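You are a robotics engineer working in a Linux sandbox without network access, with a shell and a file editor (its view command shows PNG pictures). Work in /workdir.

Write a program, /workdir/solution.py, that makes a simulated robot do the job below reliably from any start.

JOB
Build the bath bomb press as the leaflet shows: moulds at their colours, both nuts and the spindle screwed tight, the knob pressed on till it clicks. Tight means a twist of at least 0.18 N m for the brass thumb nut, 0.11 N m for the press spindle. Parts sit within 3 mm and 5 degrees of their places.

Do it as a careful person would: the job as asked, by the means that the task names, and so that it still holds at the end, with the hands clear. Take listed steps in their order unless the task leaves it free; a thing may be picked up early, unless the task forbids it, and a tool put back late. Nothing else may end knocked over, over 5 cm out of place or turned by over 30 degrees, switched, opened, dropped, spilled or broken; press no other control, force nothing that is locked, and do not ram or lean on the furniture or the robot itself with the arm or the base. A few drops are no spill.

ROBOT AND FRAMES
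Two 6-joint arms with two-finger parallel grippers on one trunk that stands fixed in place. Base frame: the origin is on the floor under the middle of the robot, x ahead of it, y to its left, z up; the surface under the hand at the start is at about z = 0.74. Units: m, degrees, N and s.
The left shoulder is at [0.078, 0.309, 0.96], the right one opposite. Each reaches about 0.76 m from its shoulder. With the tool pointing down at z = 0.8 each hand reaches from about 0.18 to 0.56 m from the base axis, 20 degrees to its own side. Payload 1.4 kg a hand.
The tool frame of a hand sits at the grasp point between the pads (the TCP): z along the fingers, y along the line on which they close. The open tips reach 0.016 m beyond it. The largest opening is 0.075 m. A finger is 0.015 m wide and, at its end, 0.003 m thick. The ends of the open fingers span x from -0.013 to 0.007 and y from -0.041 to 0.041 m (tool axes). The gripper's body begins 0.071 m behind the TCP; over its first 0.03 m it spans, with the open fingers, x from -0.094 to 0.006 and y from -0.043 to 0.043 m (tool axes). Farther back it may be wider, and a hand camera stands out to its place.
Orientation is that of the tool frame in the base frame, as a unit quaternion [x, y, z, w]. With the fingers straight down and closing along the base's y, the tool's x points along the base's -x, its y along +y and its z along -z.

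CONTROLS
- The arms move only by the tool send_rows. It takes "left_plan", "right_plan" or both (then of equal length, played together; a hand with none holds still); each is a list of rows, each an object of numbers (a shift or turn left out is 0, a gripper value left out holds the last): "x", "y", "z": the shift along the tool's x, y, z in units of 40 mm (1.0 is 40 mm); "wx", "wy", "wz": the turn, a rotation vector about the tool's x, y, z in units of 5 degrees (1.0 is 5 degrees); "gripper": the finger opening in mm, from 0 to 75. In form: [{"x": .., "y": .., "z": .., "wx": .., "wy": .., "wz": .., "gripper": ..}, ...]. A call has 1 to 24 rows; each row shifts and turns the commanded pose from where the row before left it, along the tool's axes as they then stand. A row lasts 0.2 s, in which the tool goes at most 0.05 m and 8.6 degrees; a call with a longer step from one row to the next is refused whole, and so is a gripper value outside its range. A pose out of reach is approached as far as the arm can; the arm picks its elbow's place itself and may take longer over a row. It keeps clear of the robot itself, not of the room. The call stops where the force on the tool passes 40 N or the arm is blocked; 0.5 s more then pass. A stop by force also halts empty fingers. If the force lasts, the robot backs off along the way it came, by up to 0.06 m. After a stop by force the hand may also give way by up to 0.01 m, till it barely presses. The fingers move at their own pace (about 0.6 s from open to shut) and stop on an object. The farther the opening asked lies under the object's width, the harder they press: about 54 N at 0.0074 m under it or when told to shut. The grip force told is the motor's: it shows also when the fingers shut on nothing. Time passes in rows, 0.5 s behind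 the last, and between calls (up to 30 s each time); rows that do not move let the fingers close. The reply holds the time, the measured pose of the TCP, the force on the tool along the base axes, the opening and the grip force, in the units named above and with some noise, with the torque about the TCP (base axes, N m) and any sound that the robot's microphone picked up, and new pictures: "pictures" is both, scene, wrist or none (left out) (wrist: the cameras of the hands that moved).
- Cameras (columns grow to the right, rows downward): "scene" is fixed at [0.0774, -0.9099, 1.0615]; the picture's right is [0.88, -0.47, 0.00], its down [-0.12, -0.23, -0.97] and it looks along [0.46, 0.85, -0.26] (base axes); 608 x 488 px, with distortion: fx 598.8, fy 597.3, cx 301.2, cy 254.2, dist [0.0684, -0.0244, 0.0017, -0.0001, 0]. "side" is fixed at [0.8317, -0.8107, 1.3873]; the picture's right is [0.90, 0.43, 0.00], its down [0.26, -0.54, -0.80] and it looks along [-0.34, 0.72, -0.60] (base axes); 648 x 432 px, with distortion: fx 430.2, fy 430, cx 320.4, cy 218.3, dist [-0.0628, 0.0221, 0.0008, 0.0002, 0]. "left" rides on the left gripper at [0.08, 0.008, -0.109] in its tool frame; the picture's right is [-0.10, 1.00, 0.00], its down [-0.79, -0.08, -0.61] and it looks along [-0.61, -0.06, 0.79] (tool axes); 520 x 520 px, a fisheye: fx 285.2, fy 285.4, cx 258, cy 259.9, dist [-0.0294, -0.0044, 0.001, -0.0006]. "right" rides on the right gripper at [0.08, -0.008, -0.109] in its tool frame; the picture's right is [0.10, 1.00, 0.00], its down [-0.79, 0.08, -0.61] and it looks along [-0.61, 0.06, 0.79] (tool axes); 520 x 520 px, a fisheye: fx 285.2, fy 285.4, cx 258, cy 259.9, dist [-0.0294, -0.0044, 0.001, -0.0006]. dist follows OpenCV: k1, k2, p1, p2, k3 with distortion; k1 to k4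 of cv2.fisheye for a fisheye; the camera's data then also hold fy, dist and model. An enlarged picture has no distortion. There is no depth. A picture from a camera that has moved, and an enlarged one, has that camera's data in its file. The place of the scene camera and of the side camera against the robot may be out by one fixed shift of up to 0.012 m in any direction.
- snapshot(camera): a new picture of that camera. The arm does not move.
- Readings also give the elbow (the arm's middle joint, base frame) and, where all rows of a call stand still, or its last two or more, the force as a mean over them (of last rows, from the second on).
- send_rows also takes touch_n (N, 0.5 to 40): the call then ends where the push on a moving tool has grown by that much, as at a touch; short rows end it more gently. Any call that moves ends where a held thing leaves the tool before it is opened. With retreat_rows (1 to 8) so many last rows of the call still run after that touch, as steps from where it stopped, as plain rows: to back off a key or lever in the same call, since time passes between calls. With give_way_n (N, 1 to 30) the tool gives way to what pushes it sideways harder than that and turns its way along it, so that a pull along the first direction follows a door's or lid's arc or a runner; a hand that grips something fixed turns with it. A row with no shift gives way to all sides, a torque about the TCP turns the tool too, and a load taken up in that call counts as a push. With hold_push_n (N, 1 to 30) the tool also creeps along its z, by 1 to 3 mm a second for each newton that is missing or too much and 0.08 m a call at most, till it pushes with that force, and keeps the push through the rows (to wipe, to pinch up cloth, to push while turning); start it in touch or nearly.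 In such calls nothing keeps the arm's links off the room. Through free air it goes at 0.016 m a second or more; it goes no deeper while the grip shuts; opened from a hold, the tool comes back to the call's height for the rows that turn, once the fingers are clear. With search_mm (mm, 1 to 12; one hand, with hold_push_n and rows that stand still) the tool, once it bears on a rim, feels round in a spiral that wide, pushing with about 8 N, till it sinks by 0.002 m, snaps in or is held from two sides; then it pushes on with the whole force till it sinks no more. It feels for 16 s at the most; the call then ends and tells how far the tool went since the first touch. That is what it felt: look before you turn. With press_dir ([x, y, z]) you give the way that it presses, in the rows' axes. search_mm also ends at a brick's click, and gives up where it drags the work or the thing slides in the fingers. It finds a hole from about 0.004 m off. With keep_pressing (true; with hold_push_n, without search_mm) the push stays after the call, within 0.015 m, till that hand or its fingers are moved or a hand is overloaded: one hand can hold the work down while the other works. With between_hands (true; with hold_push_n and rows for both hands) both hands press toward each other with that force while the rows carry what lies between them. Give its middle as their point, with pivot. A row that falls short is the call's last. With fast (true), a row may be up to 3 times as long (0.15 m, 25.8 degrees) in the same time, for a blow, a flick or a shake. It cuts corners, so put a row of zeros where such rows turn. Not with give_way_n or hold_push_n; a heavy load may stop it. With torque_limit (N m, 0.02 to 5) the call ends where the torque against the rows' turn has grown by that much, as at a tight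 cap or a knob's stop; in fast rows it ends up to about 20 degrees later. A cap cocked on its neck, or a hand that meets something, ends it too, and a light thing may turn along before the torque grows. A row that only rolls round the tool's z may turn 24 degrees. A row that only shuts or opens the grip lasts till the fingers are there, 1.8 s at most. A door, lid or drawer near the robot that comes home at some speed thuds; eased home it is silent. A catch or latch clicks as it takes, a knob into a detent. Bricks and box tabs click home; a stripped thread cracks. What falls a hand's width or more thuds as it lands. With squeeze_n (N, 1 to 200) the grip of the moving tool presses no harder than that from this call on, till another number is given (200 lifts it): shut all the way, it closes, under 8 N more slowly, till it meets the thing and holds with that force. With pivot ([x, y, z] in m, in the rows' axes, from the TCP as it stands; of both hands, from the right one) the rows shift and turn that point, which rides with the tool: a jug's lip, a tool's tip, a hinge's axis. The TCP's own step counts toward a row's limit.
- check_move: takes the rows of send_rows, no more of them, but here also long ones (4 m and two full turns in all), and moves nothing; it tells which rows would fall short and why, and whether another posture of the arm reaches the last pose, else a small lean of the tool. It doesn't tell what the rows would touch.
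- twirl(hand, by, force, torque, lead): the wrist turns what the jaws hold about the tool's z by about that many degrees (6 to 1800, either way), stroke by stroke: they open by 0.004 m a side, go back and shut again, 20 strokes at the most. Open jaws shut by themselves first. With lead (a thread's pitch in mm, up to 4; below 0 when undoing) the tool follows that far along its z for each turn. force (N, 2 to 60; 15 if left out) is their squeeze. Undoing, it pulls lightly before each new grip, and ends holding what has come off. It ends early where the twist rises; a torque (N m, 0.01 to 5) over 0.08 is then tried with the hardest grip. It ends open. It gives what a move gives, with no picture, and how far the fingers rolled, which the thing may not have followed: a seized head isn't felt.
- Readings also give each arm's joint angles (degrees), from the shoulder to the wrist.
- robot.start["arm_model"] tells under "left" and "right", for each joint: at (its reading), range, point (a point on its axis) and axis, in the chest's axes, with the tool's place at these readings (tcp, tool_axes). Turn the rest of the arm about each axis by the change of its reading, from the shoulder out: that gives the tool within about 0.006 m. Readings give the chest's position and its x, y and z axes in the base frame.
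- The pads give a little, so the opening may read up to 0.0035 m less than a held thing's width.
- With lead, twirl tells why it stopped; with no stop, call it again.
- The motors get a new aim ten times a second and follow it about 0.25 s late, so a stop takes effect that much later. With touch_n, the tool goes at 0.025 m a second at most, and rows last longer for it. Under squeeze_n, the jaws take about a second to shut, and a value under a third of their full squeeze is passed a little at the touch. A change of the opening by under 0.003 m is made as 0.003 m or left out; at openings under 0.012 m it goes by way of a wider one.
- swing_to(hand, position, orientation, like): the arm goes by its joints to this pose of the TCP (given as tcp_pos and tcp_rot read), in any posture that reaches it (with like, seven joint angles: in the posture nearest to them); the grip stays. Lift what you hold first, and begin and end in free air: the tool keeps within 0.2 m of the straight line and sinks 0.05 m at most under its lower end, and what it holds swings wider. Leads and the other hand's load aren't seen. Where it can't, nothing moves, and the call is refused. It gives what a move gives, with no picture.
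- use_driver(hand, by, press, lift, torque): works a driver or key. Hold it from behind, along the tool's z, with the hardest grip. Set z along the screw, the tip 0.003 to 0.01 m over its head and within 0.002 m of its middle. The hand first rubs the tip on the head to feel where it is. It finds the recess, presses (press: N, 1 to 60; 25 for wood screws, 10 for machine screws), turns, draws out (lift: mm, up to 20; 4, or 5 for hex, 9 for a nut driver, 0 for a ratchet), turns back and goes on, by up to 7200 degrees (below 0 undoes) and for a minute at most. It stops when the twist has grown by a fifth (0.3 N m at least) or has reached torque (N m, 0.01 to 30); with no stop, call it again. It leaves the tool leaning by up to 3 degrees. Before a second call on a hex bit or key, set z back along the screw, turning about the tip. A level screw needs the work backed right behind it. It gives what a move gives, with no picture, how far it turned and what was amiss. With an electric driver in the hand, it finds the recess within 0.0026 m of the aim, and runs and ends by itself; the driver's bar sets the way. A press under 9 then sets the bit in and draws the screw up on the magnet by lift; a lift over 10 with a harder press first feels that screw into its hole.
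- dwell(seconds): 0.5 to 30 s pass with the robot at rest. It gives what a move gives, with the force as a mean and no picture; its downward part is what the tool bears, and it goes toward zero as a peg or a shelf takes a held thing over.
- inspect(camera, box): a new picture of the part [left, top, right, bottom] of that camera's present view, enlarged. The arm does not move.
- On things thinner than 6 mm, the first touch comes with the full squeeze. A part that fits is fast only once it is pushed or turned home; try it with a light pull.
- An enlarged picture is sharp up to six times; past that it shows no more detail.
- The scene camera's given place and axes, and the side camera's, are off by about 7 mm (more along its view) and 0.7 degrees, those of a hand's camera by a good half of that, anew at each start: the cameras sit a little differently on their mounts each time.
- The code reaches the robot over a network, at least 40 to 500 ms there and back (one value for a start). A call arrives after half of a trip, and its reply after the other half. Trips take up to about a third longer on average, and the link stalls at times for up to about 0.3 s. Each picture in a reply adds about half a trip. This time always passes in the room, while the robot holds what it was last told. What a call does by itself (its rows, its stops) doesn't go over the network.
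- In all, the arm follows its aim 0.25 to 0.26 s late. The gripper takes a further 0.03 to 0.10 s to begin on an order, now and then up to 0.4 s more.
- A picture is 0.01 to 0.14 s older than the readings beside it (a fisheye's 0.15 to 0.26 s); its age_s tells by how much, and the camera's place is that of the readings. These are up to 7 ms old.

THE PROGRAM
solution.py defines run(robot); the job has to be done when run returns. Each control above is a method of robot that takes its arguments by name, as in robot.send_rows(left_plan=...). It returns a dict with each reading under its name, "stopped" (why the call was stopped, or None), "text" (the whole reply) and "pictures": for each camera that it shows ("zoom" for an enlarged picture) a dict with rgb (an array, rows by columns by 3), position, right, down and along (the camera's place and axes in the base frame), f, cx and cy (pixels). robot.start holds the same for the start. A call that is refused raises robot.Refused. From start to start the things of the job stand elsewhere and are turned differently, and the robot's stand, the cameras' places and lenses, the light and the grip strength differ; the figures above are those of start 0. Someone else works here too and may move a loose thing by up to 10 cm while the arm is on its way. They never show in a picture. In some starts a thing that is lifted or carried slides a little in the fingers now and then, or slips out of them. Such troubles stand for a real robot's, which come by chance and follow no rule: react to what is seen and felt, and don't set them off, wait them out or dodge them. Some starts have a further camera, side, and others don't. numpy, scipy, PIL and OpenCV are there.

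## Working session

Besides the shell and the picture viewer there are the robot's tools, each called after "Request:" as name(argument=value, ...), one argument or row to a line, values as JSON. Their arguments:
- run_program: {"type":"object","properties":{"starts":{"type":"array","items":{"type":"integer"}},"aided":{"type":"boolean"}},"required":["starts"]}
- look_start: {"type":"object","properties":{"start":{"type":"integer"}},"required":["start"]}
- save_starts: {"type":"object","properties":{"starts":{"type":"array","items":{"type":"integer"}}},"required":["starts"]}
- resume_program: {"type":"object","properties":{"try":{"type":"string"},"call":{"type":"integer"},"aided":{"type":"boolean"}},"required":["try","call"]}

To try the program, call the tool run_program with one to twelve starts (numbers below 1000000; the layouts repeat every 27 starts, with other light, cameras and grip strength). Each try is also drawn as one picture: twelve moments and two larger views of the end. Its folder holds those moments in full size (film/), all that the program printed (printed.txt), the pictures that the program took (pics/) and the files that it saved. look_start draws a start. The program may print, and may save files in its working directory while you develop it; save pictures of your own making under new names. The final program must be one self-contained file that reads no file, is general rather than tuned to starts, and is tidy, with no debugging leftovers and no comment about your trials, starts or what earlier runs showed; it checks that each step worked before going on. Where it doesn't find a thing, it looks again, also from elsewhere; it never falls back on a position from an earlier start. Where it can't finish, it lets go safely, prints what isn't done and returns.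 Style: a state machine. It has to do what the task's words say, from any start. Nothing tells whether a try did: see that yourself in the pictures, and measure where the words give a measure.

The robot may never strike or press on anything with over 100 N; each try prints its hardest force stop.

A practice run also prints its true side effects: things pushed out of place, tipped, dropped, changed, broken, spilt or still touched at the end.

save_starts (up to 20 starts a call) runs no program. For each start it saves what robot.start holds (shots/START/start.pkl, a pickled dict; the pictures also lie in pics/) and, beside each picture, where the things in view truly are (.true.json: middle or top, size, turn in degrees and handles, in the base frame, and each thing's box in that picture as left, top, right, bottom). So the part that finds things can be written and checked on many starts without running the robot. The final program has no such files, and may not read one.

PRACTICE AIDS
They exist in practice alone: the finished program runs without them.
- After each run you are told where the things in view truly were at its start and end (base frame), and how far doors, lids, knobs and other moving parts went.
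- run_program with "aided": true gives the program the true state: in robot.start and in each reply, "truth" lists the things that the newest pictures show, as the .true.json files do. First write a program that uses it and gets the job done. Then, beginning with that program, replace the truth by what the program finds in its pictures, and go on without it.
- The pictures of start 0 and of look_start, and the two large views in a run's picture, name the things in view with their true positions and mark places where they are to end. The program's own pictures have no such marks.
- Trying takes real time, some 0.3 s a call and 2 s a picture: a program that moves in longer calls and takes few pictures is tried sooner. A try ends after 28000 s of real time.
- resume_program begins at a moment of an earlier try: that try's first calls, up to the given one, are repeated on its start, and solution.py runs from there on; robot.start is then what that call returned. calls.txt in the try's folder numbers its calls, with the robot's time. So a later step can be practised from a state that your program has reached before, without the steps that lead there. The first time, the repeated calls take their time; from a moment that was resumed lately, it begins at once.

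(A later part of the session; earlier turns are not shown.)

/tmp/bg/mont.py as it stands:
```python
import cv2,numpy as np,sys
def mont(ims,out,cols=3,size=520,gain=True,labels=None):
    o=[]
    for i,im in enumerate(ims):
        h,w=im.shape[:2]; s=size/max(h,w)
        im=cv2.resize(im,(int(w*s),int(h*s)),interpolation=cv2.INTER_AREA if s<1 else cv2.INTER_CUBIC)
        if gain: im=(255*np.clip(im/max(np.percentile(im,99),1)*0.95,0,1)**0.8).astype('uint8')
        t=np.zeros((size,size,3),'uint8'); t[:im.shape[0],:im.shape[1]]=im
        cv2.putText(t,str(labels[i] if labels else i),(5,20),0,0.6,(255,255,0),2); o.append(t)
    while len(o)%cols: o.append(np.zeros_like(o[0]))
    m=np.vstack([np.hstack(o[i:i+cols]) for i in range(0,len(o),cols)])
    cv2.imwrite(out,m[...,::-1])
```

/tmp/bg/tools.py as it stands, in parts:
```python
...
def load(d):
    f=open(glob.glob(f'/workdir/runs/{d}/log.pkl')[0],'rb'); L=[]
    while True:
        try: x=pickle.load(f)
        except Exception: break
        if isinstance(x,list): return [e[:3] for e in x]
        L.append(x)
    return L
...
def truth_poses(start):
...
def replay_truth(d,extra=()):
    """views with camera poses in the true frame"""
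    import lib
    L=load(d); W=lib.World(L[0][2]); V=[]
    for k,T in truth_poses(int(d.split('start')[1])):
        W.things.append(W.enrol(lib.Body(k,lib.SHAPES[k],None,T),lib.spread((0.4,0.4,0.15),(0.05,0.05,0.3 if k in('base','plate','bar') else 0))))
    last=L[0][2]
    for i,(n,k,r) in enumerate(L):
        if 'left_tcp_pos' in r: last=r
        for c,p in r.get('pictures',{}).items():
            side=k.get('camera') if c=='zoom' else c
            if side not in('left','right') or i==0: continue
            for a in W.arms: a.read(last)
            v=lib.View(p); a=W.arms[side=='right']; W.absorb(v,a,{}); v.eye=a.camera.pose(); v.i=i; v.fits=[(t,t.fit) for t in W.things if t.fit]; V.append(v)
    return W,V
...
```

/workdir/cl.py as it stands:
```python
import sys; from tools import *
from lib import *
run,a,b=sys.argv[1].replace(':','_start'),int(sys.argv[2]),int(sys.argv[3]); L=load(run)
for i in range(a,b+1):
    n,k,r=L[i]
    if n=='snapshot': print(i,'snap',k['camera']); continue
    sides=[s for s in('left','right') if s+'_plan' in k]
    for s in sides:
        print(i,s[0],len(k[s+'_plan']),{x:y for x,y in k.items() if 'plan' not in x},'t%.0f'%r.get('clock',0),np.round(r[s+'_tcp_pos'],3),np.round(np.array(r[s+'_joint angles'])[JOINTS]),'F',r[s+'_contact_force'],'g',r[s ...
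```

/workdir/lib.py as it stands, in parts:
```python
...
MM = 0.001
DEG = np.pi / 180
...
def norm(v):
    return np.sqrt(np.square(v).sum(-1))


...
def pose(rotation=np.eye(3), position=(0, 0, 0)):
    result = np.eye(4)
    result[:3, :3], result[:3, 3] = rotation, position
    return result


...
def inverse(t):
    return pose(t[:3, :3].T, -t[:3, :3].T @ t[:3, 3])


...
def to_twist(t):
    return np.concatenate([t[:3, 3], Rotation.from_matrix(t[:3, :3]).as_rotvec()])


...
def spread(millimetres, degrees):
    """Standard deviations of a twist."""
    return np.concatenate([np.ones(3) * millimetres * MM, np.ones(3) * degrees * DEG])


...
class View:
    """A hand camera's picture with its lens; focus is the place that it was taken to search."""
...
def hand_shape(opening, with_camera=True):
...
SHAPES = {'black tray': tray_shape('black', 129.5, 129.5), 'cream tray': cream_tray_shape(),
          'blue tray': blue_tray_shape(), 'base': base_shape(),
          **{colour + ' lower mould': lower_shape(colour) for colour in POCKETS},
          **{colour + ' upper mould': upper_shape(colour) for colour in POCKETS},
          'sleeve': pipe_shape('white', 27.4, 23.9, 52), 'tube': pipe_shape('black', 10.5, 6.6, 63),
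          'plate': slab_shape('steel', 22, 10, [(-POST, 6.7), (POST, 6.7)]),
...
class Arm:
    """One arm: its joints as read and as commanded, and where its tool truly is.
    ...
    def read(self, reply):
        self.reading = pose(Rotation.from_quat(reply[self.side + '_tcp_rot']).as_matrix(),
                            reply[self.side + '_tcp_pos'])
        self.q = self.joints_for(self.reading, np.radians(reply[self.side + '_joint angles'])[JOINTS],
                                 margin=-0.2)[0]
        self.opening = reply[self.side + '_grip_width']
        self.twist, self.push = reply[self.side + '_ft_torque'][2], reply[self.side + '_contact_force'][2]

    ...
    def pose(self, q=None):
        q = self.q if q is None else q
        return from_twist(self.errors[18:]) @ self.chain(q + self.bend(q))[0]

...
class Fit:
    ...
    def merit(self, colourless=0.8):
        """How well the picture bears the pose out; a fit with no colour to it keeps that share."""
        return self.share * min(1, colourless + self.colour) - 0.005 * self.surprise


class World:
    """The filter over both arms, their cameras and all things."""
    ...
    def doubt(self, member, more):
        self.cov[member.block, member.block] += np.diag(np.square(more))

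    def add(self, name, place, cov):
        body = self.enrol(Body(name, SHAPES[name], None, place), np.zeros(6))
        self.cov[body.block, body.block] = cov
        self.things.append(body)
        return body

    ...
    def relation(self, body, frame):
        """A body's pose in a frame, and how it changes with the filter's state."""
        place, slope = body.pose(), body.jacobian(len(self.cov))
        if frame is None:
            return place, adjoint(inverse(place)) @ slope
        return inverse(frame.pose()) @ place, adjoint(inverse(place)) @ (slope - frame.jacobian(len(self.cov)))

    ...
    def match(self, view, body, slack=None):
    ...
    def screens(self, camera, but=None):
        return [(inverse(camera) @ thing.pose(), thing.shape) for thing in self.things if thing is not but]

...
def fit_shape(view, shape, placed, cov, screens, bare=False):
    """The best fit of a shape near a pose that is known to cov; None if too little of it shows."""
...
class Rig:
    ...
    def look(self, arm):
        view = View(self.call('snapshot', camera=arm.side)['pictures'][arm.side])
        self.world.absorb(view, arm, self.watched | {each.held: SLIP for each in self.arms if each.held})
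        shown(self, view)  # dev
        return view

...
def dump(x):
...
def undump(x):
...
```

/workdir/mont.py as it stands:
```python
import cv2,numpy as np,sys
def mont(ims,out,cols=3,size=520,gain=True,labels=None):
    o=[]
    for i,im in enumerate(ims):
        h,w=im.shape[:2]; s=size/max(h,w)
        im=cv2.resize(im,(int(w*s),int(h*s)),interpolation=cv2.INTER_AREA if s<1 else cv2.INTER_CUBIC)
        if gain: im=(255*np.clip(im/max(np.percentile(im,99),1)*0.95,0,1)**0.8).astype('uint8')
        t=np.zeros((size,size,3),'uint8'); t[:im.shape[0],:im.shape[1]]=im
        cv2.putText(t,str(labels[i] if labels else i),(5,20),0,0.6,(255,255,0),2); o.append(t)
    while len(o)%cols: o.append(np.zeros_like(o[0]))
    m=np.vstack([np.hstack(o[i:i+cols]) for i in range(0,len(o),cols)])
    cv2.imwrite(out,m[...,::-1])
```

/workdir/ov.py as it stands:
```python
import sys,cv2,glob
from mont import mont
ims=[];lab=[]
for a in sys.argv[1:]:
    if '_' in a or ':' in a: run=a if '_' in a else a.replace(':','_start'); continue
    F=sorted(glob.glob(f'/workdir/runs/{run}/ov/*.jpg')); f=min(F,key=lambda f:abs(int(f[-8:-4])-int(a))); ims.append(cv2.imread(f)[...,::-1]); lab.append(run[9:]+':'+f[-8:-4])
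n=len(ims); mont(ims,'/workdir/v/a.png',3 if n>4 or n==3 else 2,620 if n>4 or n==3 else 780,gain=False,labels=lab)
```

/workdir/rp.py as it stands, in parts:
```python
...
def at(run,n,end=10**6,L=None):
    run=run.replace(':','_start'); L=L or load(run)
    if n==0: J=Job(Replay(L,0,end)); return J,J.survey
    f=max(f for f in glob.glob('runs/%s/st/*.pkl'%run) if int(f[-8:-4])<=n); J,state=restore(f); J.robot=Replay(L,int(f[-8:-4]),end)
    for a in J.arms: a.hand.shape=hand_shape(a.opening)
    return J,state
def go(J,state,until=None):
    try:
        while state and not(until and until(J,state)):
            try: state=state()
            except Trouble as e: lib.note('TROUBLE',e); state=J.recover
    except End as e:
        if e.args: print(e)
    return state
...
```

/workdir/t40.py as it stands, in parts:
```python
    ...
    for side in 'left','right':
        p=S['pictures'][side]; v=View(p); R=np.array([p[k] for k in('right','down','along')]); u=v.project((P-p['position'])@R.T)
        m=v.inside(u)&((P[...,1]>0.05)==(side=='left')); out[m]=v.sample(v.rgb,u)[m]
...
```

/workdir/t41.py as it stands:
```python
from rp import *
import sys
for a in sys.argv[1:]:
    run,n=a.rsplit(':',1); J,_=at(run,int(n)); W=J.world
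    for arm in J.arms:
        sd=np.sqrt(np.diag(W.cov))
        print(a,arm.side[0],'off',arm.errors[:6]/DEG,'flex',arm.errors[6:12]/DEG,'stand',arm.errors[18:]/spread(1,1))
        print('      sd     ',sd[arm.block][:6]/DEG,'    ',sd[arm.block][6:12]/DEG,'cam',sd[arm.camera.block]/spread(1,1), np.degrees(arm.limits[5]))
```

```bash
cd /workdir && cat > t43.py <<'E'
# per-picture true camera pose by fitting static things at their true places
from rp import *
import sys
name,side=sys.argv[1],sys.argv[2]; L=load(name.replace(':','_start')); lib.shown=lambda *a:None; lib.note=lambda *a:None
J0,_=at(name,int(sys.argv[3]),L=L); W0=J0.world; st=int(name.split(':')[1])
T=truth_poses(st); Bend=eval(sys.argv[4]); G=J0.base.local@inverse(Bend)   # true -> run frame
print('G',to_twist(G)/spread(1,1))
stat=[(k,G@p) for k,p in T if k in('plate','bar','nut')]
rows=[]; last=L[0][2]; lib.SIGHT=0.5
for s in SHAPES.values(): s.sure=0.5
for i,(n,k,r) in enumerate(L):
    if 'left_tcp_pos' in r: last=r
    if n=='snapshot' and k['camera']==side and (i<19 or i>36):
        W=undump(dump(W0)); W.things=[]; arm=W.arms[side=='right']
        for a in W.arms: a.read(last); a.held=None; a.hand.shape=hand_shape(a.opening); a.errors[12:18]=0; a.seen_from=a.q
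        W.cov*=0; W.doubt(arm,np.r_[np.zeros(12),np.array([1,1.5,1.5,3,1.5,1])*DEG,spread(3,0.1)])
        for k_,p in stat+[('base',G@(Bend if i>36 else T[0][1]))]: W.add(k_,p,np.diag(spread(0.3,0.05)**2))
        v=View(r['pictures'][side]); v.arm=arm; before=arm.pose(); v.screens=[(inverse(arm.camera.local),arm.hand.shape)]
        best=(-9,None)
        for t in W.things:
            if t.name!='nut':
                placed,slope=W.relation(t,arm.camera)
                f=fit_shape(v,t.shape,placed,slope@W.cov@slope.T,v.screens+W.screens(arm.camera.pose(),t))
                if f and f.count>40 and f.merit(0.3)>best[0]: best=f.merit(0.3),t
        if best[1] is None: print(i,'none'); continue
        for t in [best[1]]+[t for t in W.things if t is not best[1]]: W.match(v,t)
        d=to_twist(arm.pose()@inverse(before)); d[:3]=(arm.pose()-before)[:3,3]
        print(i,arm.q.round(3)/DEG//1,'tcp',d[:3]/MM,'rot',d[3:]/DEG,'dq',arm.errors[12:18]/DEG,*['%s%.2f'%(t.name[:2],t.fit.merit()) for t in W.things if t.fit],flush=True)
        pl,sl=W.relation(arm.camera,None)
        rows.append((i,arm.q,inverse(G)@pl,sl@W.cov@sl.T,best[0]))
pickle.dump(rows,open('/tmp/cam.pkl','wb'))
E
timeout 550 ./py t43.py 023:68 right 271 "shift((0.3227,0.002,0.759))" 2>&1 | head -80; echo rc $?
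```

```text
G [-24.16  -3.21   1.8   -0.05   0.23   0.09]
2 none
5 none
8 none
11 none
14 none
17 none
37 none
274 none
276 none
278 none
281 none
283 none
285 none
293 none
298 none
301 none
303 none
305 none
308 none
310 none
312 none
314 none
316 none
319 none
321 none
324 none
326 none
328 none
330 none
332 none
334 none
336 none
338 none
341 none
344 none
346 none
354 none
359 none
389 none
394 none
397 none
400 none
403 none
406 none
409 none
412 none
414 none
419 none
422 none
425 none
428 none
434 none
rc 0
```

```bash
cd /workdir && sed -i 's/a.hand.shape=hand_shape(a.opening);/a.hand.shape=hand_shape(a.opening,False);/' t43.py; timeout 570 ./py t43.py 023:68 right 271 "shift((0.3227,0.002,0.759))" 2>&1 | head -80; ./py t41.py 023:68:18 023:68:271 023:68:400
```

```text
G [-24.16  -3.21   1.8   -0.05   0.23   0.09]
2 [25. 23. 80. 59. 94. 14.] tcp [-1.41 -1.85  0.24] rot [ 0.09  0.19 -0.46] dq [-0.23 -0.2   0.18  0.17 -0.13  0.23] nu0.79 nu0.79 ba0.99 pl0.95 ba0.83
5 [ 16.  22.  83.  61.  88. -41.] tcp [-1.65 -0.05  0.99] rot [ 0.09  0.06 -0.13] dq [-0.05 -0.27  0.13  0.18 -0.11  0.09] nu0.77 nu0.85 ba0.94 pl0.70 ba0.80
8 [-4. 25. 79. 50. 90. -3.] tcp [-1.15  0.29  1.57] rot [-0.08  0.02 -0.17] dq [-0.02 -0.26  0.04  0.23  0.1   0.13] nu0.84 nu0.82 ba0.96 pl0.76 ba0.76
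11 [-28.  31.  71.  53.  87. -16.] tcp [-1.21 -0.64  1.53] rot [-0.07  0.58 -0.25] dq [-0.07  0.04 -0.36  0.77  0.37  0.11] nu0.75 nu0.81 ba0.98 pl0.75 ba0.69
14 none
17 [-20.  38.  62.  44.  83. -16.] tcp [-1.81 -1.68 -1.69] rot [ 0.24  0.62 -0.25] dq [-0.23  0.22 -0.12  0.55 -0.01  0.02] ba0.98 pl0.83
37 [ 32.  10. 105.  54.  92.  35.] tcp [-0.58 -0.76  0.42] rot [ 0.01  0.23 -0.19] dq [-0.13 -0.04  0.    0.23 -0.13  0.06] nu0.79 nu0.90 pl0.98 ba0.82
274 [-14.  58.  51.  68.  73.  71.] tcp [-11.57   0.1   -3.86] rot [ 0.37  1.39 -0.12] dq [-0.24 -0.14  1.44  0.25  0.01 -0.17] nu0.72 nu0.81 ba0.93 pl0.69
276 [-13.  61.  47.  66.  72.  72.] tcp [-11.16   0.2   -3.55] rot [ 0.62  1.13 -0.22] dq [-0.28 -0.16  1.44  0.08 -0.33 -0.14] nu0.73 nu0.79 ba0.94 pl0.73
278 [-12.  62.  52.  61.  72.  73.] tcp [-3.97 -0.47 -1.8 ] rot [ 0.18  0.54 -0.12] dq [-0.13  0.04  0.46  0.1  -0.06 -0.03] nu0.84 nu0.81 ba0.93 pl0.69
281 [-12.  60.  50.  65.  72.  73.] tcp [-3.76  0.9  -3.42] rot [ 0.1   0.66 -0.08] dq [ 0.02  0.17  0.51 -0.04  0.03  0.1 ] nu0.80 nu0.81 ba0.91 pl0.67
283 [ 17.   8. 103.  64.  73.  71.] tcp [24.3  -1.92 11.04] rot [ 0.77 -2.54 -0.24] dq [-0.92  1.07 -3.62  0.04  0.08 -0.67] nu0.77 ba0.95 pl0.85 ba0.60
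285 [17.  7. 98. 71. 73. 70.] tcp [ 6.46 -0.66 -0.59] rot [-0.02  0.36 -0.1 ] dq [-0.29  1.03 -0.85  0.2  -0.05 -0.21] ba0.94 pl0.88 ba0.60
293 [ 30.  46.  77.  63. 101. -27.] tcp [ 0.66 -1.21 -1.88] rot [ 0.04  0.18 -0.27] dq [-0.23  0.26 -0.01 -0.11 -0.13  0.  ] nu0.73 nu0.80 ba0.99 pl0.97 ba0.45
298 [ 31.  49.  71.  66. 102. -26.] tcp [-0.4  -1.58 -3.07] rot [-0.16 -0.09 -0.21] dq [-0.12  0.2   0.35 -0.51  0.15  0.13] nu0.73 nu0.80 ba0.99 pl0.98 ba0.49
301 [  0.  31. 101.  46.  69.  71.] tcp [ 2.43  0.66 -1.57] rot [-0.05  0.49  0.08] dq [ 0.11  0.65 -0.62  0.41  0.04  0.04] nu0.79 ba0.96 pl0.97 ba0.63
303 [  2.  32. 103.  41.  70.  71.] tcp [ 0.79 -1.12 -1.39] rot [-0.03  0.64 -0.27] dq [-0.17  0.47 -0.33  0.45  0.    0.1 ] ba0.98 pl0.97 ba0.69
305 [  4.  34. 107.  34.  69.  73.] tcp [-0.11 -1.07 -0.86] rot [-0.05  0.79 -0.16] dq [-0.15  0.38 -0.36  0.76 -0.    0.01] ba0.88 pl0.98 ba0.67
308 [  3.  32. 106.  37.  69.  74.] tcp [-1.62  1.2  -1.36] rot [0.01 0.79 0.02] dq [ 0.12  0.33 -0.11  0.52 -0.07  0.09] ba0.92 pl0.97 ba0.67
310 [ 15.   1. 112.  58.  69.  85.] tcp [-0.42 -1.75  0.18] rot [ 0.25  0.27 -0.18] dq [-0.27 -0.02  0.08  0.19 -0.29 -0.12] ba0.89 pl0.91 ba0.57
312 [ 15.   1. 114.  56.  69.  85.] tcp [-0.64  0.58  0.25] rot [0.15 0.39 0.14] dq [ 0.06  0.18 -0.1   0.3  -0.24 -0.1 ] ba0.90 pl0.95 ba0.57
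314 [ 15.   2. 116.  53.  68.  85.] tcp [-1.05 -0.01  0.  ] rot [0.14 0.34 0.09] dq [ 0.    0.08  0.02  0.24 -0.21 -0.1 ] ba0.93 pl0.95 ba0.55
316 [ 14.   3. 118.  50.  68.  84.] tcp [-1.22  1.22 -0.06] rot [ 0.11  0.48 -0.01] dq [ 0.07  0.14 -0.03  0.3  -0.24  0.06] ba0.97 pl0.98 ba0.52
319 [ 15.   4. 120.  48.  68.  85.] tcp [-1.7  -0.11  4.09] rot [ 0.09  0.83 -0.18] dq [-0.08 -0.14 -0.5   1.38 -0.3   0.09] ba0.98 pl0.96 ba0.49
321 [ 15.  15. 130.  26.  68.  85.] tcp [-2.12 -0.95 -1.62] rot [-0.03  0.65 -0.2 ] dq [-0.14  0.26  0.24  0.1  -0.14  0.06] ba0.93 pl0.99 ba0.51
324 [ 12.  12. 127.  35.  68.  82.] tcp [-2.    0.92 -2.38] rot [ 0.08  0.4  -0.01] dq [ 0.09  0.3   0.33 -0.29 -0.18  0.09] ba0.83 pl0.97 ba0.53
326 none
328 none
330 none
332 none
334 none
336 none
338 none
341 none
344 [63. 39. 53. 50. 90. -2.] tcp [ 3.41 14.34 24.98] rot [ 3.6  -2.33 -0.44] dq [ 0.39 -1.19 -2.04 -1.1   0.76  0.55] ba0.99 pl0.98 ba0.80
346 [63. 41. 44. 58. 90. -1.] tcp [-4.93 -1.79 -4.25] rot [-0.39  0.15 -0.49] dq [ 0.29 -0.03  0.71 -0.24  0.34  0.69] ba0.99 pl0.99 ba0.66
354 [ 47.  27. 103.  14.  99.  17.] tcp [-0.82 -0.21 -0.91] rot [ 0.14  0.13 -0.17] dq [-0.04  0.02  0.19 -0.2  -0.12  0.2 ] ba0.65 pl0.98 ba0.38
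359 [ 47.  25. 106.  13.  99.  18.] tcp [ 0.1  -0.86 -1.95] rot [ 0.29  0.19 -0.17] dq [-0.18  0.11  0.29 -0.46 -0.31  0.11] ba0.69 pl0.98 ba0.43
389 [ 17.  64.  42.  59.  82. 109.] tcp [-37.27 -11.61 -22.11] rot [-2.42  8.18 -0.62] dq [-0.06  1.12  2.6   4.81 -0.1   0.48] ba0.95 pl0.88 ba0.38
394 [ 17.  60.  36.  63.  82. 109.] tcp [-14.01  -7.94  -8.35] rot [-0.57  2.99 -0.01] dq [-0.32  0.19  1.01  1.93 -0.34 -0.32] ba0.54 pl0.95 ba0.38
397 [ 43.  43. 106. -27. 127. -60.] tcp [17.19 30.92 50.58] rot [ 6.7  -6.59  1.81] dq [ 0.9  -3.2  -2.54 -3.91 -0.81 -0.44] ba0.43 pl0.51
400 [ 43.  36. 107. -19. 127. -60.] tcp [ 8.09  0.77 -4.09] rot [0.17 0.02 0.22] dq [-0.5   1.04 -0.85 -0.63 -0.57 -0.53] ba0.74 pl0.94 ba0.43
403 [ 17.  65.  42.  58.  82. 108.] tcp [-15.55  -1.63  -1.59] rot [-1.21  2.82 -0.27] dq [ 0.32 -0.32  0.74  2.57  0.32  0.56] ba0.98 pl0.86 ba0.48
406 [ 44.  50.  93.  -8. 132. -51.] tcp [25.51 14.51 44.3 ] rot [ 5.2  -6.92 -0.81] dq [-0.52 -2.76 -2.41 -3.75  1.07 -0.51] ba0.69 pl0.33
409 [ 44.  41.  93.  -3. 132. -52.] tcp [ 7.    0.27 -3.51] rot [-0.05  0.14  0.05] dq [-0.45  0.89 -0.83 -0.26 -0.33 -0.48] ba0.68 pl0.97
412 [ 17.  63.  44.  57.  82. 108.] tcp [-5.35 -4.56  7.99] rot [ 0.44 -2.17  0.09] dq [-0.17 -1.57  1.46 -1.87  0.2  -0.33] ba0.58 pl0.99 ba0.67
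414 [ 18.  64.  47.  54.  82. 109.] tcp [ 0.55 -1.66 -4.4 ] rot [0.09 0.49 0.03] dq [-0.2   0.5  -0.02 -0.02 -0.24 -0.22] ba0.98 pl0.98 ba0.91
419 [ 17.  62.  37.  63.  81. 109.] tcp [-9.04 -1.15 -4.6 ] rot [-0.63  2.16  0.04] dq [ 0.15  0.2   0.39  1.65 -0.04  0.09] ba0.98 pl0.71 ba0.35
422 [ 43.  46. 106. -32. 128. -61.] tcp [21.11  2.85  5.71] rot [ 1.38 -0.95  0.54] dq [-1.26  0.58 -2.3  -0.62 -1.55 -1.13] ba0.71 pl0.94
425 [ 43.  39. 107. -26. 127. -61.] tcp [ 7.88  4.68 -4.52] rot [ 0.02 -0.52  0.17] dq [-0.12  1.48 -1.22 -1.01  0.03 -0.55] ba0.73 pl0.95 ba0.73
428 [ 17.  64.  42.  59.  81. 109.] tcp [-7.7   0.28  6.53] rot [ 0.61 -1.56  0.22] dq [ 0.24 -1.38  1.41 -1.55 -0.11 -0.01] ba0.98 pl0.80 ba0.63
434 [ 17.  57.  38.  61.  81. 109.] tcp [ -8.08  -2.99 -18.52] rot [-0.74  3.67  0.07] dq [-0.12  1.39  0.74  1.59 -0.37 -0.14] ba0.53 pl0.97 ba0.38
023:68:18 l off [ 0.02  0.36 -0.28  0.78  0.26 -2.79] flex [0.   0.05 0.16 0.4  1.83 0.  ] stand [ 0.64 -0.28  0.75  0.19 -0.96  0.06]
      sd      [0.64 0.51 0.62 0.75 0.29 0.29]      [0.   0.02 0.09 0.28 0.93 0.  ] cam [0.55 0.26 0.22 0.12 0.2  0.1 ] [-118.  118.]
023:68:18 r off [-0.24 -1.06  0.44  8.99 -2.52 -2.18] flex [0.   0.02 0.24 0.38 1.31 0.  ] stand [ 23.12 -10.55  -9.82  -0.5    0.02  -0.27]
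      sd      [0.64 0.45 0.68 0.9  0.26 0.31]      [0.   0.03 0.1  0.28 0.99 0.  ] cam [0.54 0.26 0.22 0.12 0.19 0.11] [-118.  118.]
023:68:271 l off [-0.25 -0.07  0.05  1.41  0.24 -2.66] flex [0.   0.05 0.06 0.52 1.66 0.  ] stand [ 3.91 -1.85 -4.68  0.16 -1.09 -0.07]
      sd      [0.57 0.14 0.19 0.08 0.04 0.06]      [0.   0.01 0.04 0.09 0.38 0.  ] cam [0.12 0.07 0.08 0.03 0.04 0.04] [-118.  118.]
023:68:271 r off [-0.08 -1.16  0.56  8.71 -2.39 -2.07] flex [0.   0.04 0.24 0.54 1.2  0.  ] stand [ 22.91 -11.91  -8.59  -0.44   0.05  -0.15]
      sd      [0.58 0.35 0.49 0.4  0.17 0.21]      [0.   0.02 0.08 0.25 0.97 0.  ] cam [0.36 0.21 0.2  0.1  0.13 0.08] [-118.  118.]
023:68:400 l off [-0.23 -0.03  0.14  1.44  0.25 -2.68] flex [0.   0.05 0.05 0.45 1.07 0.  ] stand [ 5.2  -2.32 -4.9   0.1  -1.17 -0.07]
      sd      [0.56 0.1  0.17 0.07 0.04 0.06]      [0.   0.01 0.03 0.07 0.23 0.  ] cam [0.11 0.06 0.08 0.02 0.04 0.03] [-118.  118.]
023:68:400 r off [-0.28 -1.13  0.38  9.39 -2.63 -1.86] flex [0.   0.05 0.13 0.52 0.12 0.  ] stand [ 18.46 -17.43 -11.11  -0.57   0.17   0.27]
      sd      [0.58 0.2  0.24 0.11 0.06 0.09]      [0.   0.01 0.04 0.1  0.29 0.  ] cam [0.17 0.1  0.14 0.04 0.06 0.05] [-118.  118.]
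```

```bash
cd /workdir && cat > /tmp/d.py <<'E'
from rp import *
import sys
L=load(sys.argv[1]); last=L[0][2]; W=World(L[0][2]); loc={a.side:a.camera.local.copy() for a in W.arms}
print([k for k in L[2][2]], [k for k in L[2][2]['pictures']['right']], L[2][2]['text'][:500])
print(np.degrees(W.arms[1].limits).T)
for i,(n,k,r) in enumerate(L):
    if n=='snapshot':
        s=k['camera']; p=r['pictures'][s]; a=W.arms[s=='right']; a.read(last)
        C=pose(Rotation.from_matrix(np.transpose([p[key] for key in ('right','down','along')])).as_matrix(),p['position'])
        d=to_twist(inverse(a.reading)@C@inverse(loc[s]))/spread(1,1)
        if s=='right' and i>int(sys.argv[2]): print(i,s[0],d,p.get('age_s'),r.get('clock'),last['clock'], len(L[i-1][1].get(s+'_plan',[])))
    if 'left_tcp_pos' in r: last=r
E
./py /tmp/d.py 023_start68 0 | head -70
```

```text
['stopped', 'text', 'taken', 'pictures'] ['position', 'right', 'down', 'along', 'f', 'cx', 'cy', 'fy', 'dist', 'model', 'age_s', 'rgb'] taken
[[-148.  -88.    2.  -88.    2. -118.]
 [ 173.  118.  175.   88.  178.  118.]]
2 r [ 0.19 -0.09 -0.13  0.04  0.14  0.11] 0.199 None 2.9 11
5 r [ 0.62  0.31 -0.11  0.1   0.02  0.04] 0.168 None 8.2 12
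8 r [ 0.18 -0.45 -0.27  0.05 -0.02  0.02] 0.184 None 12.9 13
11 r [-0.11 -0.05 -0.67  0.14  0.03  0.1 ] 0.193 None 18.4 15
14 r [-0.9  -0.37 -0.28  0.03  0.06  0.02] 0.168 None 23.0 11
17 r [-0.16 -0.26 -0.49  0.04  0.06  0.04] 0.199 None 27.4 12
22 r [ 0.11 -0.25 -0.35  0.08  0.07  0.  ] 0.197 None 67.3 14
25 r [-0.06  0.01 -0.39  0.06  0.07  0.02] 0.167 None 70.5 0
28 r [-0.29 -0.04 -0.16  0.17 -0.01  0.1 ] 0.169 None 73.5 0
37 r [ 0.15 -0.07 -0.21  0.18  0.02  0.  ] 0.178 None 90.0 0
274 r [-1.27  6.3  -5.02 -1.16 -0.35 -0.4 ] 0.189 None 476.7 18
276 r [-0.76  0.07 -0.29 -0.08  0.11  0.05] 0.171 None 479.3 5
278 r [-0.85 -0.07  0.11 -0.06  0.06 -0.08] 0.179 None 482.0 6
281 r [-1.04 -0.   -0.18 -0.04  0.07 -0.03] 0.169 None 485.9 5
283 r [-0.42  1.73 -2.04 -0.15 -0.12 -0.07] 0.185 None 491.0 15
285 r [-0.66 -0.42 -0.17  0.01  0.04  0.02] 0.173 None 493.6 5
293 r [0.3  0.55 0.14 0.08 0.14 0.04] 0.197 None 516.4 14
298 r [0.32 0.27 0.21 0.18 0.12 0.06] 0.19 None 523.6 5
301 r [-1.13  0.22 -0.1  -0.04  0.01 -0.01] 0.195 None 534.1 1
303 r [-0.87 -0.31  0.17 -0.03  0.07  0.11] 0.169 None 536.5 4
305 r [-0.77 -0.08 -0.36  0.07  0.1  -0.  ] 0.197 None 539.3 5
308 r [-0.26 -0.13 -0.1   0.07  0.16  0.  ] 0.177 None 542.8 4
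310 r [-0.64 -0.19 -0.49 -0.01  0.02  0.04] 0.174 None 547.0 12
312 r [-0.83 -0.23 -0.29  0.09  0.03 -0.08] 0.199 None 549.5 4
314 r [-0.75  0.13 -0.25  0.11 -0.03 -0.07] 0.187 None 552.4 6
316 r [-0.68 -0.25 -0.09  0.05  0.03  0.09] 0.198 None 554.9 4
319 r [-1.07  0.14 -0.37 -0.02  0.08  0.03] 0.192 None 558.7 5
321 r [-0.8  -0.33 -0.24  0.04  0.02  0.03] 0.186 None 563.1 14
324 r [-0.63 -0.04 -0.21 -0.01  0.03  0.01] 0.193 None 566.9 5
326 r [-3.92 -0.41 -3.93  0.   -0.61  0.08] 0.17 None 574.6 22
328 r [ 1.69 -0.7   0.95  0.05  0.24  0.05] 0.185 None 577.1 4
330 r [-0.23 -0.44 -0.16  0.02  0.08  0.05] 0.175 None 579.4 4
332 r [ 0.76 -1.68 -0.05  0.07  0.22  0.14] 0.19 None 581.9 5
334 r [-0.42  0.09 -0.2   0.01 -0.03  0.03] 0.183 None 583.9 2
336 r [-0.93 -0.63 -0.69  0.07 -0.07  0.06] 0.19 None 586.0 3
338 r [-0.95  0.9  -0.58  0.09 -0.03 -0.  ] 0.18 None 587.8 2
341 r [ 0.11  0.11  0.42 -0.04  0.04  0.  ] 0.17 None 591.3 4
344 r [ 0.77  0.7  -0.16  0.07  0.25  0.06] 0.182 None 600.0 5
346 r [ 0.21  0.84 -0.18  0.15  0.05  0.1 ] 0.174 None 602.7 5
354 r [-0.02  0.39 -0.39  0.09  0.09 -0.05] 0.178 None 627.8 18
359 r [ 0.31  0.2  -0.33 -0.04  0.08  0.04] 0.181 None 635.1 5
389 r [-2.46 -4.    3.93  0.81 -0.24  0.1 ] 0.181 None 692.8 19
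394 r [-0.79  0.17 -0.2  -0.08  0.13  0.04] 0.175 None 700.9 7
397 r [-0.15  0.39 -0.72  0.19  0.01  0.02] 0.179 None 718.1 9
400 r [-0.23  0.22 -0.57  0.13 -0.03  0.07] 0.197 None 722.3 7
403 r [-1.99 -2.1   1.47  0.42 -0.06  0.07] 0.184 None 734.0 8
406 r [-0.31 -0.99 -1.15  0.49 -0.15  0.43] 0.17 None 748.5 8
409 r [-0.01  0.61 -0.18  0.1   0.05  0.08] 0.168 None 752.9 7
412 r [ 0.27  2.91 -2.3  -0.57  0.29 -0.03] 0.197 None 763.9 7
414 r [-0.94  0.11 -0.23 -0.1   0.13  0.04] 0.182 None 766.4 4
419 r [-1.13 -0.01 -0.19  0.    0.09  0.05] 0.169 None 773.8 7
422 r [-2.92 -3.58  0.37  0.55 -0.3   0.46] 0.198 None 790.3 9
425 r [ 0.23  0.63 -0.38  0.11  0.1   0.07] 0.182 None 794.5 7
428 r [-2.23 -1.39  1.64  0.27  0.03  0.11] 0.19 None 806.5 8
434 r [-5.53 -8.96  8.09  1.73 -0.52  0.45] 0.182 None 816.8 7
```

```bash
cd /workdir && cat > /tmp/d.py <<'E'
from rp import *
import sys
name=sys.argv[1]; L=load(name.replace(':','_start')); lib.shown=lambda *a:None; lib.note=lambda *a:None
want=[int(x) for x in sys.argv[2:]]
orow=Arm.rows
def rows(s,path):
    if J.robot.n+1 in want:
        print('call',J.robot.n+1,s.side,'from',s.goal/DEG)
        for q in path: print('    ',q/DEG)
        r=L[J.robot.n+1][2]; print('  got',np.array(r[s.side+'_joint angles']),r['clock'],r['text'][:300].replace('\n',' | '))
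    return orow(s,path)
Arm.rows=rows
cps=sorted(int(f[-8:-4]) for f in glob.glob('runs/%s/st/*.pkl'%name.replace(':','_start')))
for c,d in zip(cps,cps[1:]):
    if any(c<w<=d for w in want):
        J,state=at(name,c,d,L); go(J,state)
E
./py /tmp/d.py 023:68 273 282 388; ./py cl.py 023:68 386 396
```

```text
call 273 right from [-24.28   2.02 102.19  65.87  91.82 -22.83]
     [-24.21   2.69 101.77  65.87  91.89 -21.35]
     [-23.27   5.16 100.27  65.6   92.14 -17.36]
     [-22.01   8.92  97.74  65.43  92.33 -11.53]
     [-20.61  13.98  93.92  65.66  92.25  -4.02]
     [-19.33  19.66  89.13  66.4   91.73   4.09]
     [-18.3   25.23  83.94  67.54  90.77  11.9 ]
     [-17.47  30.65  78.49  68.9   89.43  19.47]
     [-16.77  35.85  72.94  70.33  87.75  26.84]
     [-16.17  40.78  67.46  71.66  85.78  34.05]
     [-15.63  45.36  62.25  72.69  83.56  41.18]
     [-15.11  49.49  57.59  73.22  81.17  48.27]
     [-14.58  53.04  53.83  72.97  78.66  55.39]
     [-14.08  55.57  51.56  71.9   76.38  61.79]
     [-13.68  56.99  50.73  70.41  74.68  66.68]
     [-13.4   57.7   50.61  69.06  73.57  69.99]
     [-13.25  58.01  50.64  68.31  73.02  71.65]
  got [-13.5  58.    0.   51.9  68.3  73.4  71.8] 476.7 clock: 476.7 | left_tcp_pos: [0.3084, 0.4268, 0.97] | left_tcp_rot: [-0.023, 1.0, 0.006, 0.004] | left_contact_force: [0.2, -0.1, -0.6] | left_ft_torque: [-0.02, 0.01, 0.04] | left_grip_width: 0.0646 | left_gripper_force: 0.1 | left_joint angles: [-23.6, 9.6, 0.0, 96.3, 73.4, 90.5, -21.0] | left_elbow: [0.1189, 0.3
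call 282 right from [-11.45  60.86  50.02  65.12  72.65  73.34]
     [-11.54  59.75  50.08  66.24  72.66  73.24]
     [-11.71  57.54  50.18  68.44  72.68  73.06]
     [-11.98  54.24  50.3   71.74  72.71  72.78]
     [-12.32  49.91  50.31  76.21  72.75  72.42]
     [-12.7   45.23  49.94  81.42  72.79  72.02]
     [-9.59 39.97 56.53 80.22 72.85 71.82]
     [-5.15 34.62 65.22 76.97 72.93 71.7 ]
     [-0.7  29.37 73.32 74.21 73.   71.57]
     [ 3.76 24.12 81.   71.89 73.08 71.44]
     [ 8.26 18.8  88.31 70.   73.16 71.31]
     [12.28 13.96 94.53 68.72 73.23 71.2 ]
     [15.33 10.25 99.03 68.   73.29 71.11]
     [ 17.15   8.07 102.04  67.17  73.33  71.06]
     [ 17.16   8.36 103.84  65.05  73.32  71.07]
  got [ 17.2   8.3   0.  103.6  64.6  73.4  71.3] 491.0 clock: 491.0 | left_tcp_pos: [0.3083, 0.4269, 0.9701] | left_tcp_rot: [-0.023, 1.0, 0.006, 0.004] | left_contact_force: [0.6, -1.1, 0.0] | left_ft_torque: [0.0, -0.03, -0.01] | left_grip_width: 0.0646 | left_gripper_force: 0.1 | left_joint angles: [-23.6, 9.6, 0.0, 96.3, 73.4, 90.5, -21.0] | left_elbow: [0.1189, 0.
call 282 right from [-11.45  60.86  50.02  65.12  72.65  73.34]
     [-11.54  59.75  50.08  66.24  72.66  73.24]
     [-11.71  57.54  50.18  68.44  72.68  73.06]
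     [-11.98  54.24  50.3   71.74  72.71  72.78]
     [-12.32  49.91  50.31  76.21  72.75  72.42]
     [-12.7   45.23  49.94  81.42  72.79  72.02]
     [-9.59 39.97 56.53 80.22 72.85 71.82]
     [-5.15 34.62 65.22 76.97 72.93 71.7 ]
     [-0.7  29.37 73.32 74.21 73.   71.57]
     [ 3.76 24.12 81.   71.89 73.08 71.44]
     [ 8.26 18.8  88.31 70.   73.16 71.31]
     [12.28 13.96 94.53 68.72 73.23 71.2 ]
     [15.33 10.25 99.03 68.   73.29 71.11]
     [ 17.15   8.07 102.04  67.17  73.33  71.06]
     [ 17.16   8.36 103.84  65.05  73.32  71.07]
  got [ 17.2   8.3   0.  103.6  64.6  73.4  71.3] 491.0 clock: 491.0 | left_tcp_pos: [0.3083, 0.4269, 0.9701] | left_tcp_rot: [-0.023, 1.0, 0.006, 0.004] | left_contact_force: [0.6, -1.1, 0.0] | left_ft_torque: [0.0, -0.03, -0.01] | left_grip_width: 0.0646 | left_gripper_force: 0.1 | left_joint angles: [-23.6, 9.6, 0.0, 96.3, 73.4, 90.5, -21.0] | left_elbow: [0.1189, 0.
call 388 right from [-24.27   1.01 103.9   65.94  91.8  -22.57]
     [-23.59   2.1  103.32  65.56  91.84 -20.38]
     [-21.95   4.61 101.85  64.78  91.93 -15.74]
     [-19.57   8.44  99.37  63.86  91.98  -8.85]
     [-16.54  13.58  95.59  63.08  91.86   0.19]
     [-13.28  19.35  90.79  62.73  91.51  10.19]
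     [-10.15  25.04  85.51  62.84  90.92  20.04]
     [-7.12 30.61 79.88 63.29 90.13 29.77]
     [-4.16 36.01 74.01 63.94 89.17 39.41]
     [-1.23 41.2  68.05 64.65 88.1  49.  ]
     [ 1.69 46.14 62.15 65.27 86.96 58.57]
     [ 4.62 50.77 56.5  65.67 85.82 68.16]
     [ 7.58 55.02 51.32 65.67 84.75 77.79]
     [10.61 58.77 46.92 65.09 83.8  87.5 ]
     [13.36 61.55 43.95 63.94 83.13 96.2 ]
     [ 15.46  63.24  42.48  62.58  82.76 102.79]
     [ 16.89  64.15  41.9   61.42  82.59 107.21]
     [ 17.61  64.57  41.68  60.8   82.52 109.42]
  got [ 17.4  64.1   0.   42.6  59.8  82.8 109.3] 692.8 clock: 692.8 | left_tcp_pos: [0.3111, 0.4262, 0.9698] | left_tcp_rot: [-0.024, 1.0, 0.006, 0.008] | left_contact_force: [-0.1, -0.7, 0.0] | left_ft_torque: [0.01, 0.01, 0.03] | left_grip_width: 0.0317 | left_gripper_force: 0.1 | left_joint angles: [-23.3, 9.9, 0.0, 96.0, 73.0, 90.3, -20.5] | left_elbow: [0.1198, 0.
386 snap left
387 l 16 {} t688 [0.31 0.43 0.97] [-23.  10.  96.  73.  90. -20.] F [-0.6, -0.3, -0.6] g 0.0317  
388 r 19 {} t693 [ 0.59 -0.07  0.84] [ 17.  64.  43.  60.  83. 109.] F [-3.0, -0.5, -1.3] g 0.056  
389 snap right
390 r 1 {'squeeze_n': 200} t695 [ 0.59 -0.07  0.83] [ 18.  64.  43.  60.  83. 110.] F [-2.7, -0.8, -0.1] g 0.0682  
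391 r 7 {} t697 [ 0.61 -0.06  0.86] [ 18.  64.  40.  57.  83. 110.] F [1.4, 0.7, 0.1] g 0.0682 stopped in row 7 (right hand): the force on the tool passed its limit at 40 N (the readings are from after the stop); the commanded pose is now the measured one 
392 r 1 {'squeeze_n': 200} t699 [ 0.61 -0.06  0.86] [ 18.  64.  39.  59.  83. 110.] F [2.7, 0.6, 0.4] g 0.0749  
393 r 7 {} t701 [ 0.61 -0.06  0.9 ] [ 17.  60.  37.  63.  82. 110.] F [-1.7, -0.9, -0.9] g 0.0749  
394 snap right
395 r 24 {} t716 [ 0.53 -0.04  0.87] [ 41.  67.  36.  61. 130. -12.] F [-4.0, -3.8, -0.7] g 0.0285  
396 r 9 {} t718 [ 0.52 -0.04  0.85] [ 44.  44. 106. -26. 128. -59.] F [1.5, 0.4, 0.0] g 0.0285  
```

```bash
cd /workdir && cat > t44.py <<'E'
from rp import *
import sys
for d in sys.argv[1:]:
    L=load(d); last=L[0][2]; W=World(L[0][2]); loc={a.side:a.camera.local.copy() for a in W.arms}; D={'left':[],'right':[]}; trips=[]
    for i,(n,k,r) in enumerate(L):
        if n=='snapshot':
            s=k['camera']; p=r['pictures'][s]
            R=pose(Rotation.from_quat(last[s+'_tcp_rot']).as_matrix(),last[s+'_tcp_pos'])
            C=pose(Rotation.from_matrix(np.transpose([p[key] for key in ('right','down','along')])).as_matrix(),p['position'])
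            D[s].append((norm((C@inverse(loc[s])-R)[:3,3])/MM,i,last[s+'_joint angles'][3]))
        elif n=='send_rows' and i>1 and L[i-1][0]=='send_rows' and not r['stopped']:
            m=max(len(v) for kk,v in k.items() if 'plan' in kk); trips.append(r['clock']-last['clock']-0.2*m)
        if 'left_tcp_pos' in r: last=r
    for s in D:
        a=np.array(D[s]); 
        if len(a): print(d,s[0],len(a),np.percentile(a[:,0],[50,90,100]),'overhead %.2f'%np.percentile(trips,20),[(int(i),round(x,1),int(q)) for x,i,q in a if x>2.5][:14])
E
./py t44.py $(ls runs | grep "^02[0-3]")
```

```text
020_start27 l 71 [0.73 1.65 1.9 ] overhead 0.10 []
020_start27 r 10 [0.48 1.01 1.08] overhead 0.10 []
020_start29 l 123 [1.04 1.88 2.68] overhead 0.70 [(34, np.float64(2.5), 41), (245, np.float64(2.7), 54)]
020_start29 r 68 [1.09 1.75 2.14] overhead 0.70 []
020_start36 l 215 [0.82 1.28 1.59] overhead 0.70 []
020_start36 r 200 [1.23 1.66 2.11] overhead 0.70 []
020_start51 l 66 [0.71 1.22 1.87] overhead 0.60 []
020_start51 r 10 [0.47 0.71 1.34] overhead 0.60 []Traceback (most recent call last):
  File "/workdir/t44.py", line 4, in <module>
    L=load(d); last=L[0][2]; W=World(L[0][2]); loc={a.side:a.camera.local.copy() for a in W.arms}; D={'left':[],'right':[]}; trips=[]
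  File "/workdir/tools.py", line 4, in load
    f=open(glob.glob(f'/workdir/runs/{d}/log.pkl')[0],'rb'); L=[]
           ~~~~~~~~~~~~~~~~~~~~~~~~~~~~~~~~~~~~~~~^^^
IndexError: list index out of range
```

```bash
cd /workdir && sed -i 's/round(x,1),int(q)/float(round(x,1)),int(q)/' t44.py; ./py t44.py $(ls -d runs/02[1-3]*/log.pkl runs/01[5-9]*/log.pkl | cut -d/ -f2); ./py ov.py 023:68 283 285 389 403 412 414
```

```text
Traceback (most recent call last):
  File "/workdir/t44.py", line 4, in <module>
    L=load(d); last=L[0][2]; W=World(L[0][2]); loc={a.side:a.camera.local.copy() for a in W.arms}; D={'left':[],'right':[]}; trips=[]
                               ~~~~~^^^^^^^^^
  File "/workdir/lib.py", line 758, in __init__
    picture = start['pictures'][arm.side]
              ~~~~~~~~~~~~~~~~~^^^^^^^^^^
KeyError: 'left'
```

View /workdir/v/a.png

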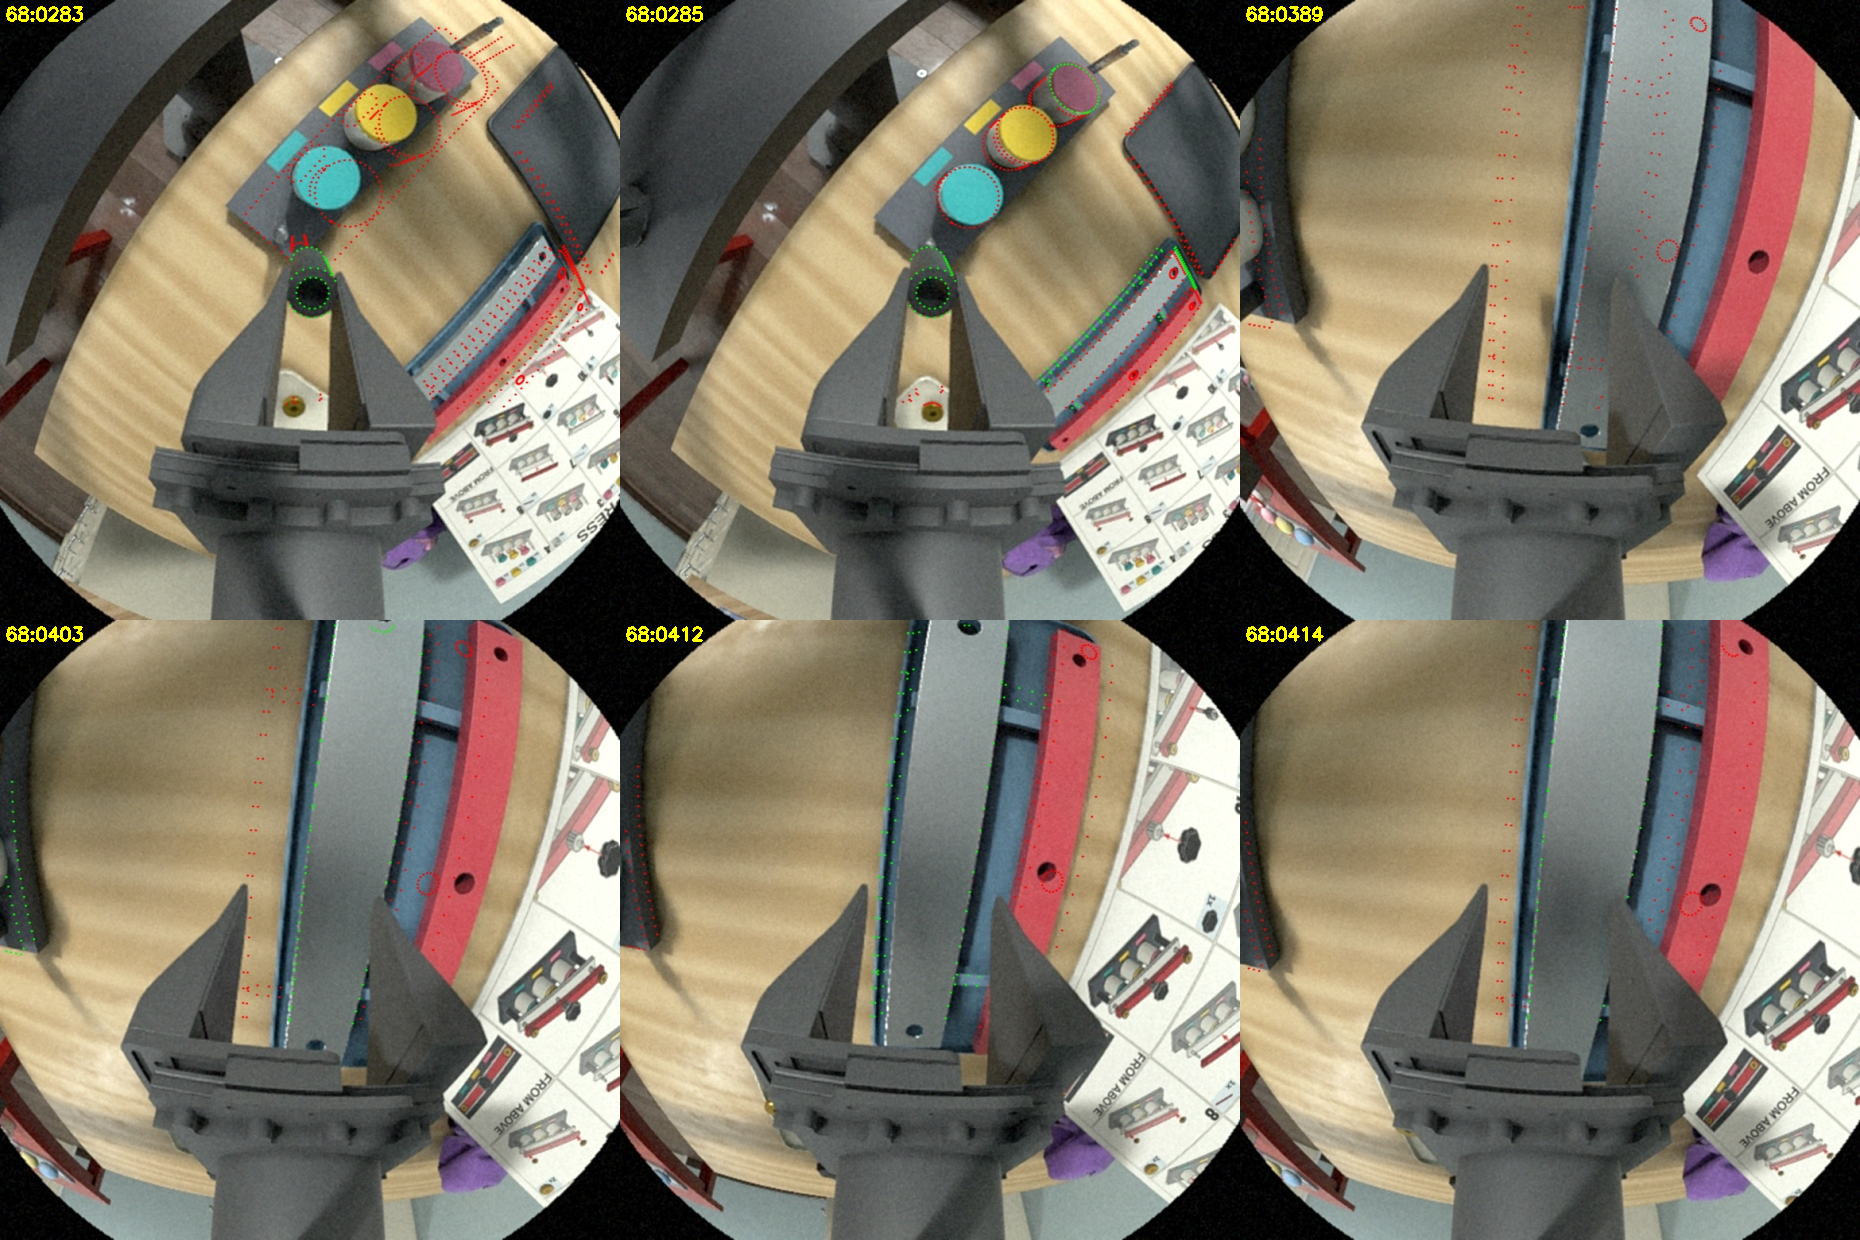

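```bash
cd /workdir && ./py t44.py $(ls -d runs/02[2-3]*/log.pkl | cut -d/ -f2); for d in $(ls -d runs/01[2-9]*/log.pkl | cut -d/ -f2); do ./py t44.py $d 2>/dev/null; done
```

```text
022_start27 l 117 [0.97 1.67 2.3 ] overhead 0.90 []
022_start27 r 70 [1.43 1.84 2.15] overhead 0.90 []
022_start28 l 109 [0.54 0.93 2.22] overhead 0.80 []
022_start28 r 127 [1.15 1.49 4.95] overhead 0.80 [(449, 3.0, 61), (481, 4.0, 53), (490, 5.0, 69)]
022_start29 l 120 [1.05 1.86 2.61] overhead 0.70 [(205, 2.6, 92)]
022_start29 r 76 [1.36 1.66 2.24] overhead 0.70 []
022_start51 l 132 [0.81 1.54 2.04] overhead 0.60 []
022_start51 r 138 [1.   1.51 2.18] overhead 0.60 []
023_start55 l 184 [0.9  1.73 2.21] overhead 0.60 []
023_start55 r 180 [1.56 2.08 2.56] overhead 0.60 [(536, 2.6, 118), (910, 2.6, 39)]
023_start56 l 146 [0.81 1.56 2.09] overhead 0.50 []
023_start56 r 141 [1.41 1.83 2.24] overhead 0.50 []
023_start68 l 121 [0.79 1.24 1.8 ] overhead 0.80 []
023_start68 r 55 [ 0.84  3.53 13.28] overhead 0.80 [(274, 8.2, 51), (283, 2.7, 103), (326, 5.6, 65), (389, 6.1, 42), (403, 3.2, 42), (412, 3.7, 44), (422, 4.6, 106), (428, 3.1, 42), (434, 13.3, 38)]
023_start73 l 209 [0.81 1.75 2.29] overhead 0.70 []
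023_start73 r 84 [0.94 1.78 2.27] overhead 0.70 []
012_start0 l 22 [0.8  1.25 1.28] overhead 0.70 []
012_start0 r 73 [0.97 1.33 2.12] overhead 0.70 []
012_start5 l 17 [1.08 1.19 1.32] overhead 0.60 []
012_start5 r 53 [1.25 1.62 1.84] overhead 0.60 []
012_start6 l 9 [0.47 0.79 0.92] overhead 0.70 []
012_start6 r 9 [0.33 0.65 0.89] overhead 0.70 []
```

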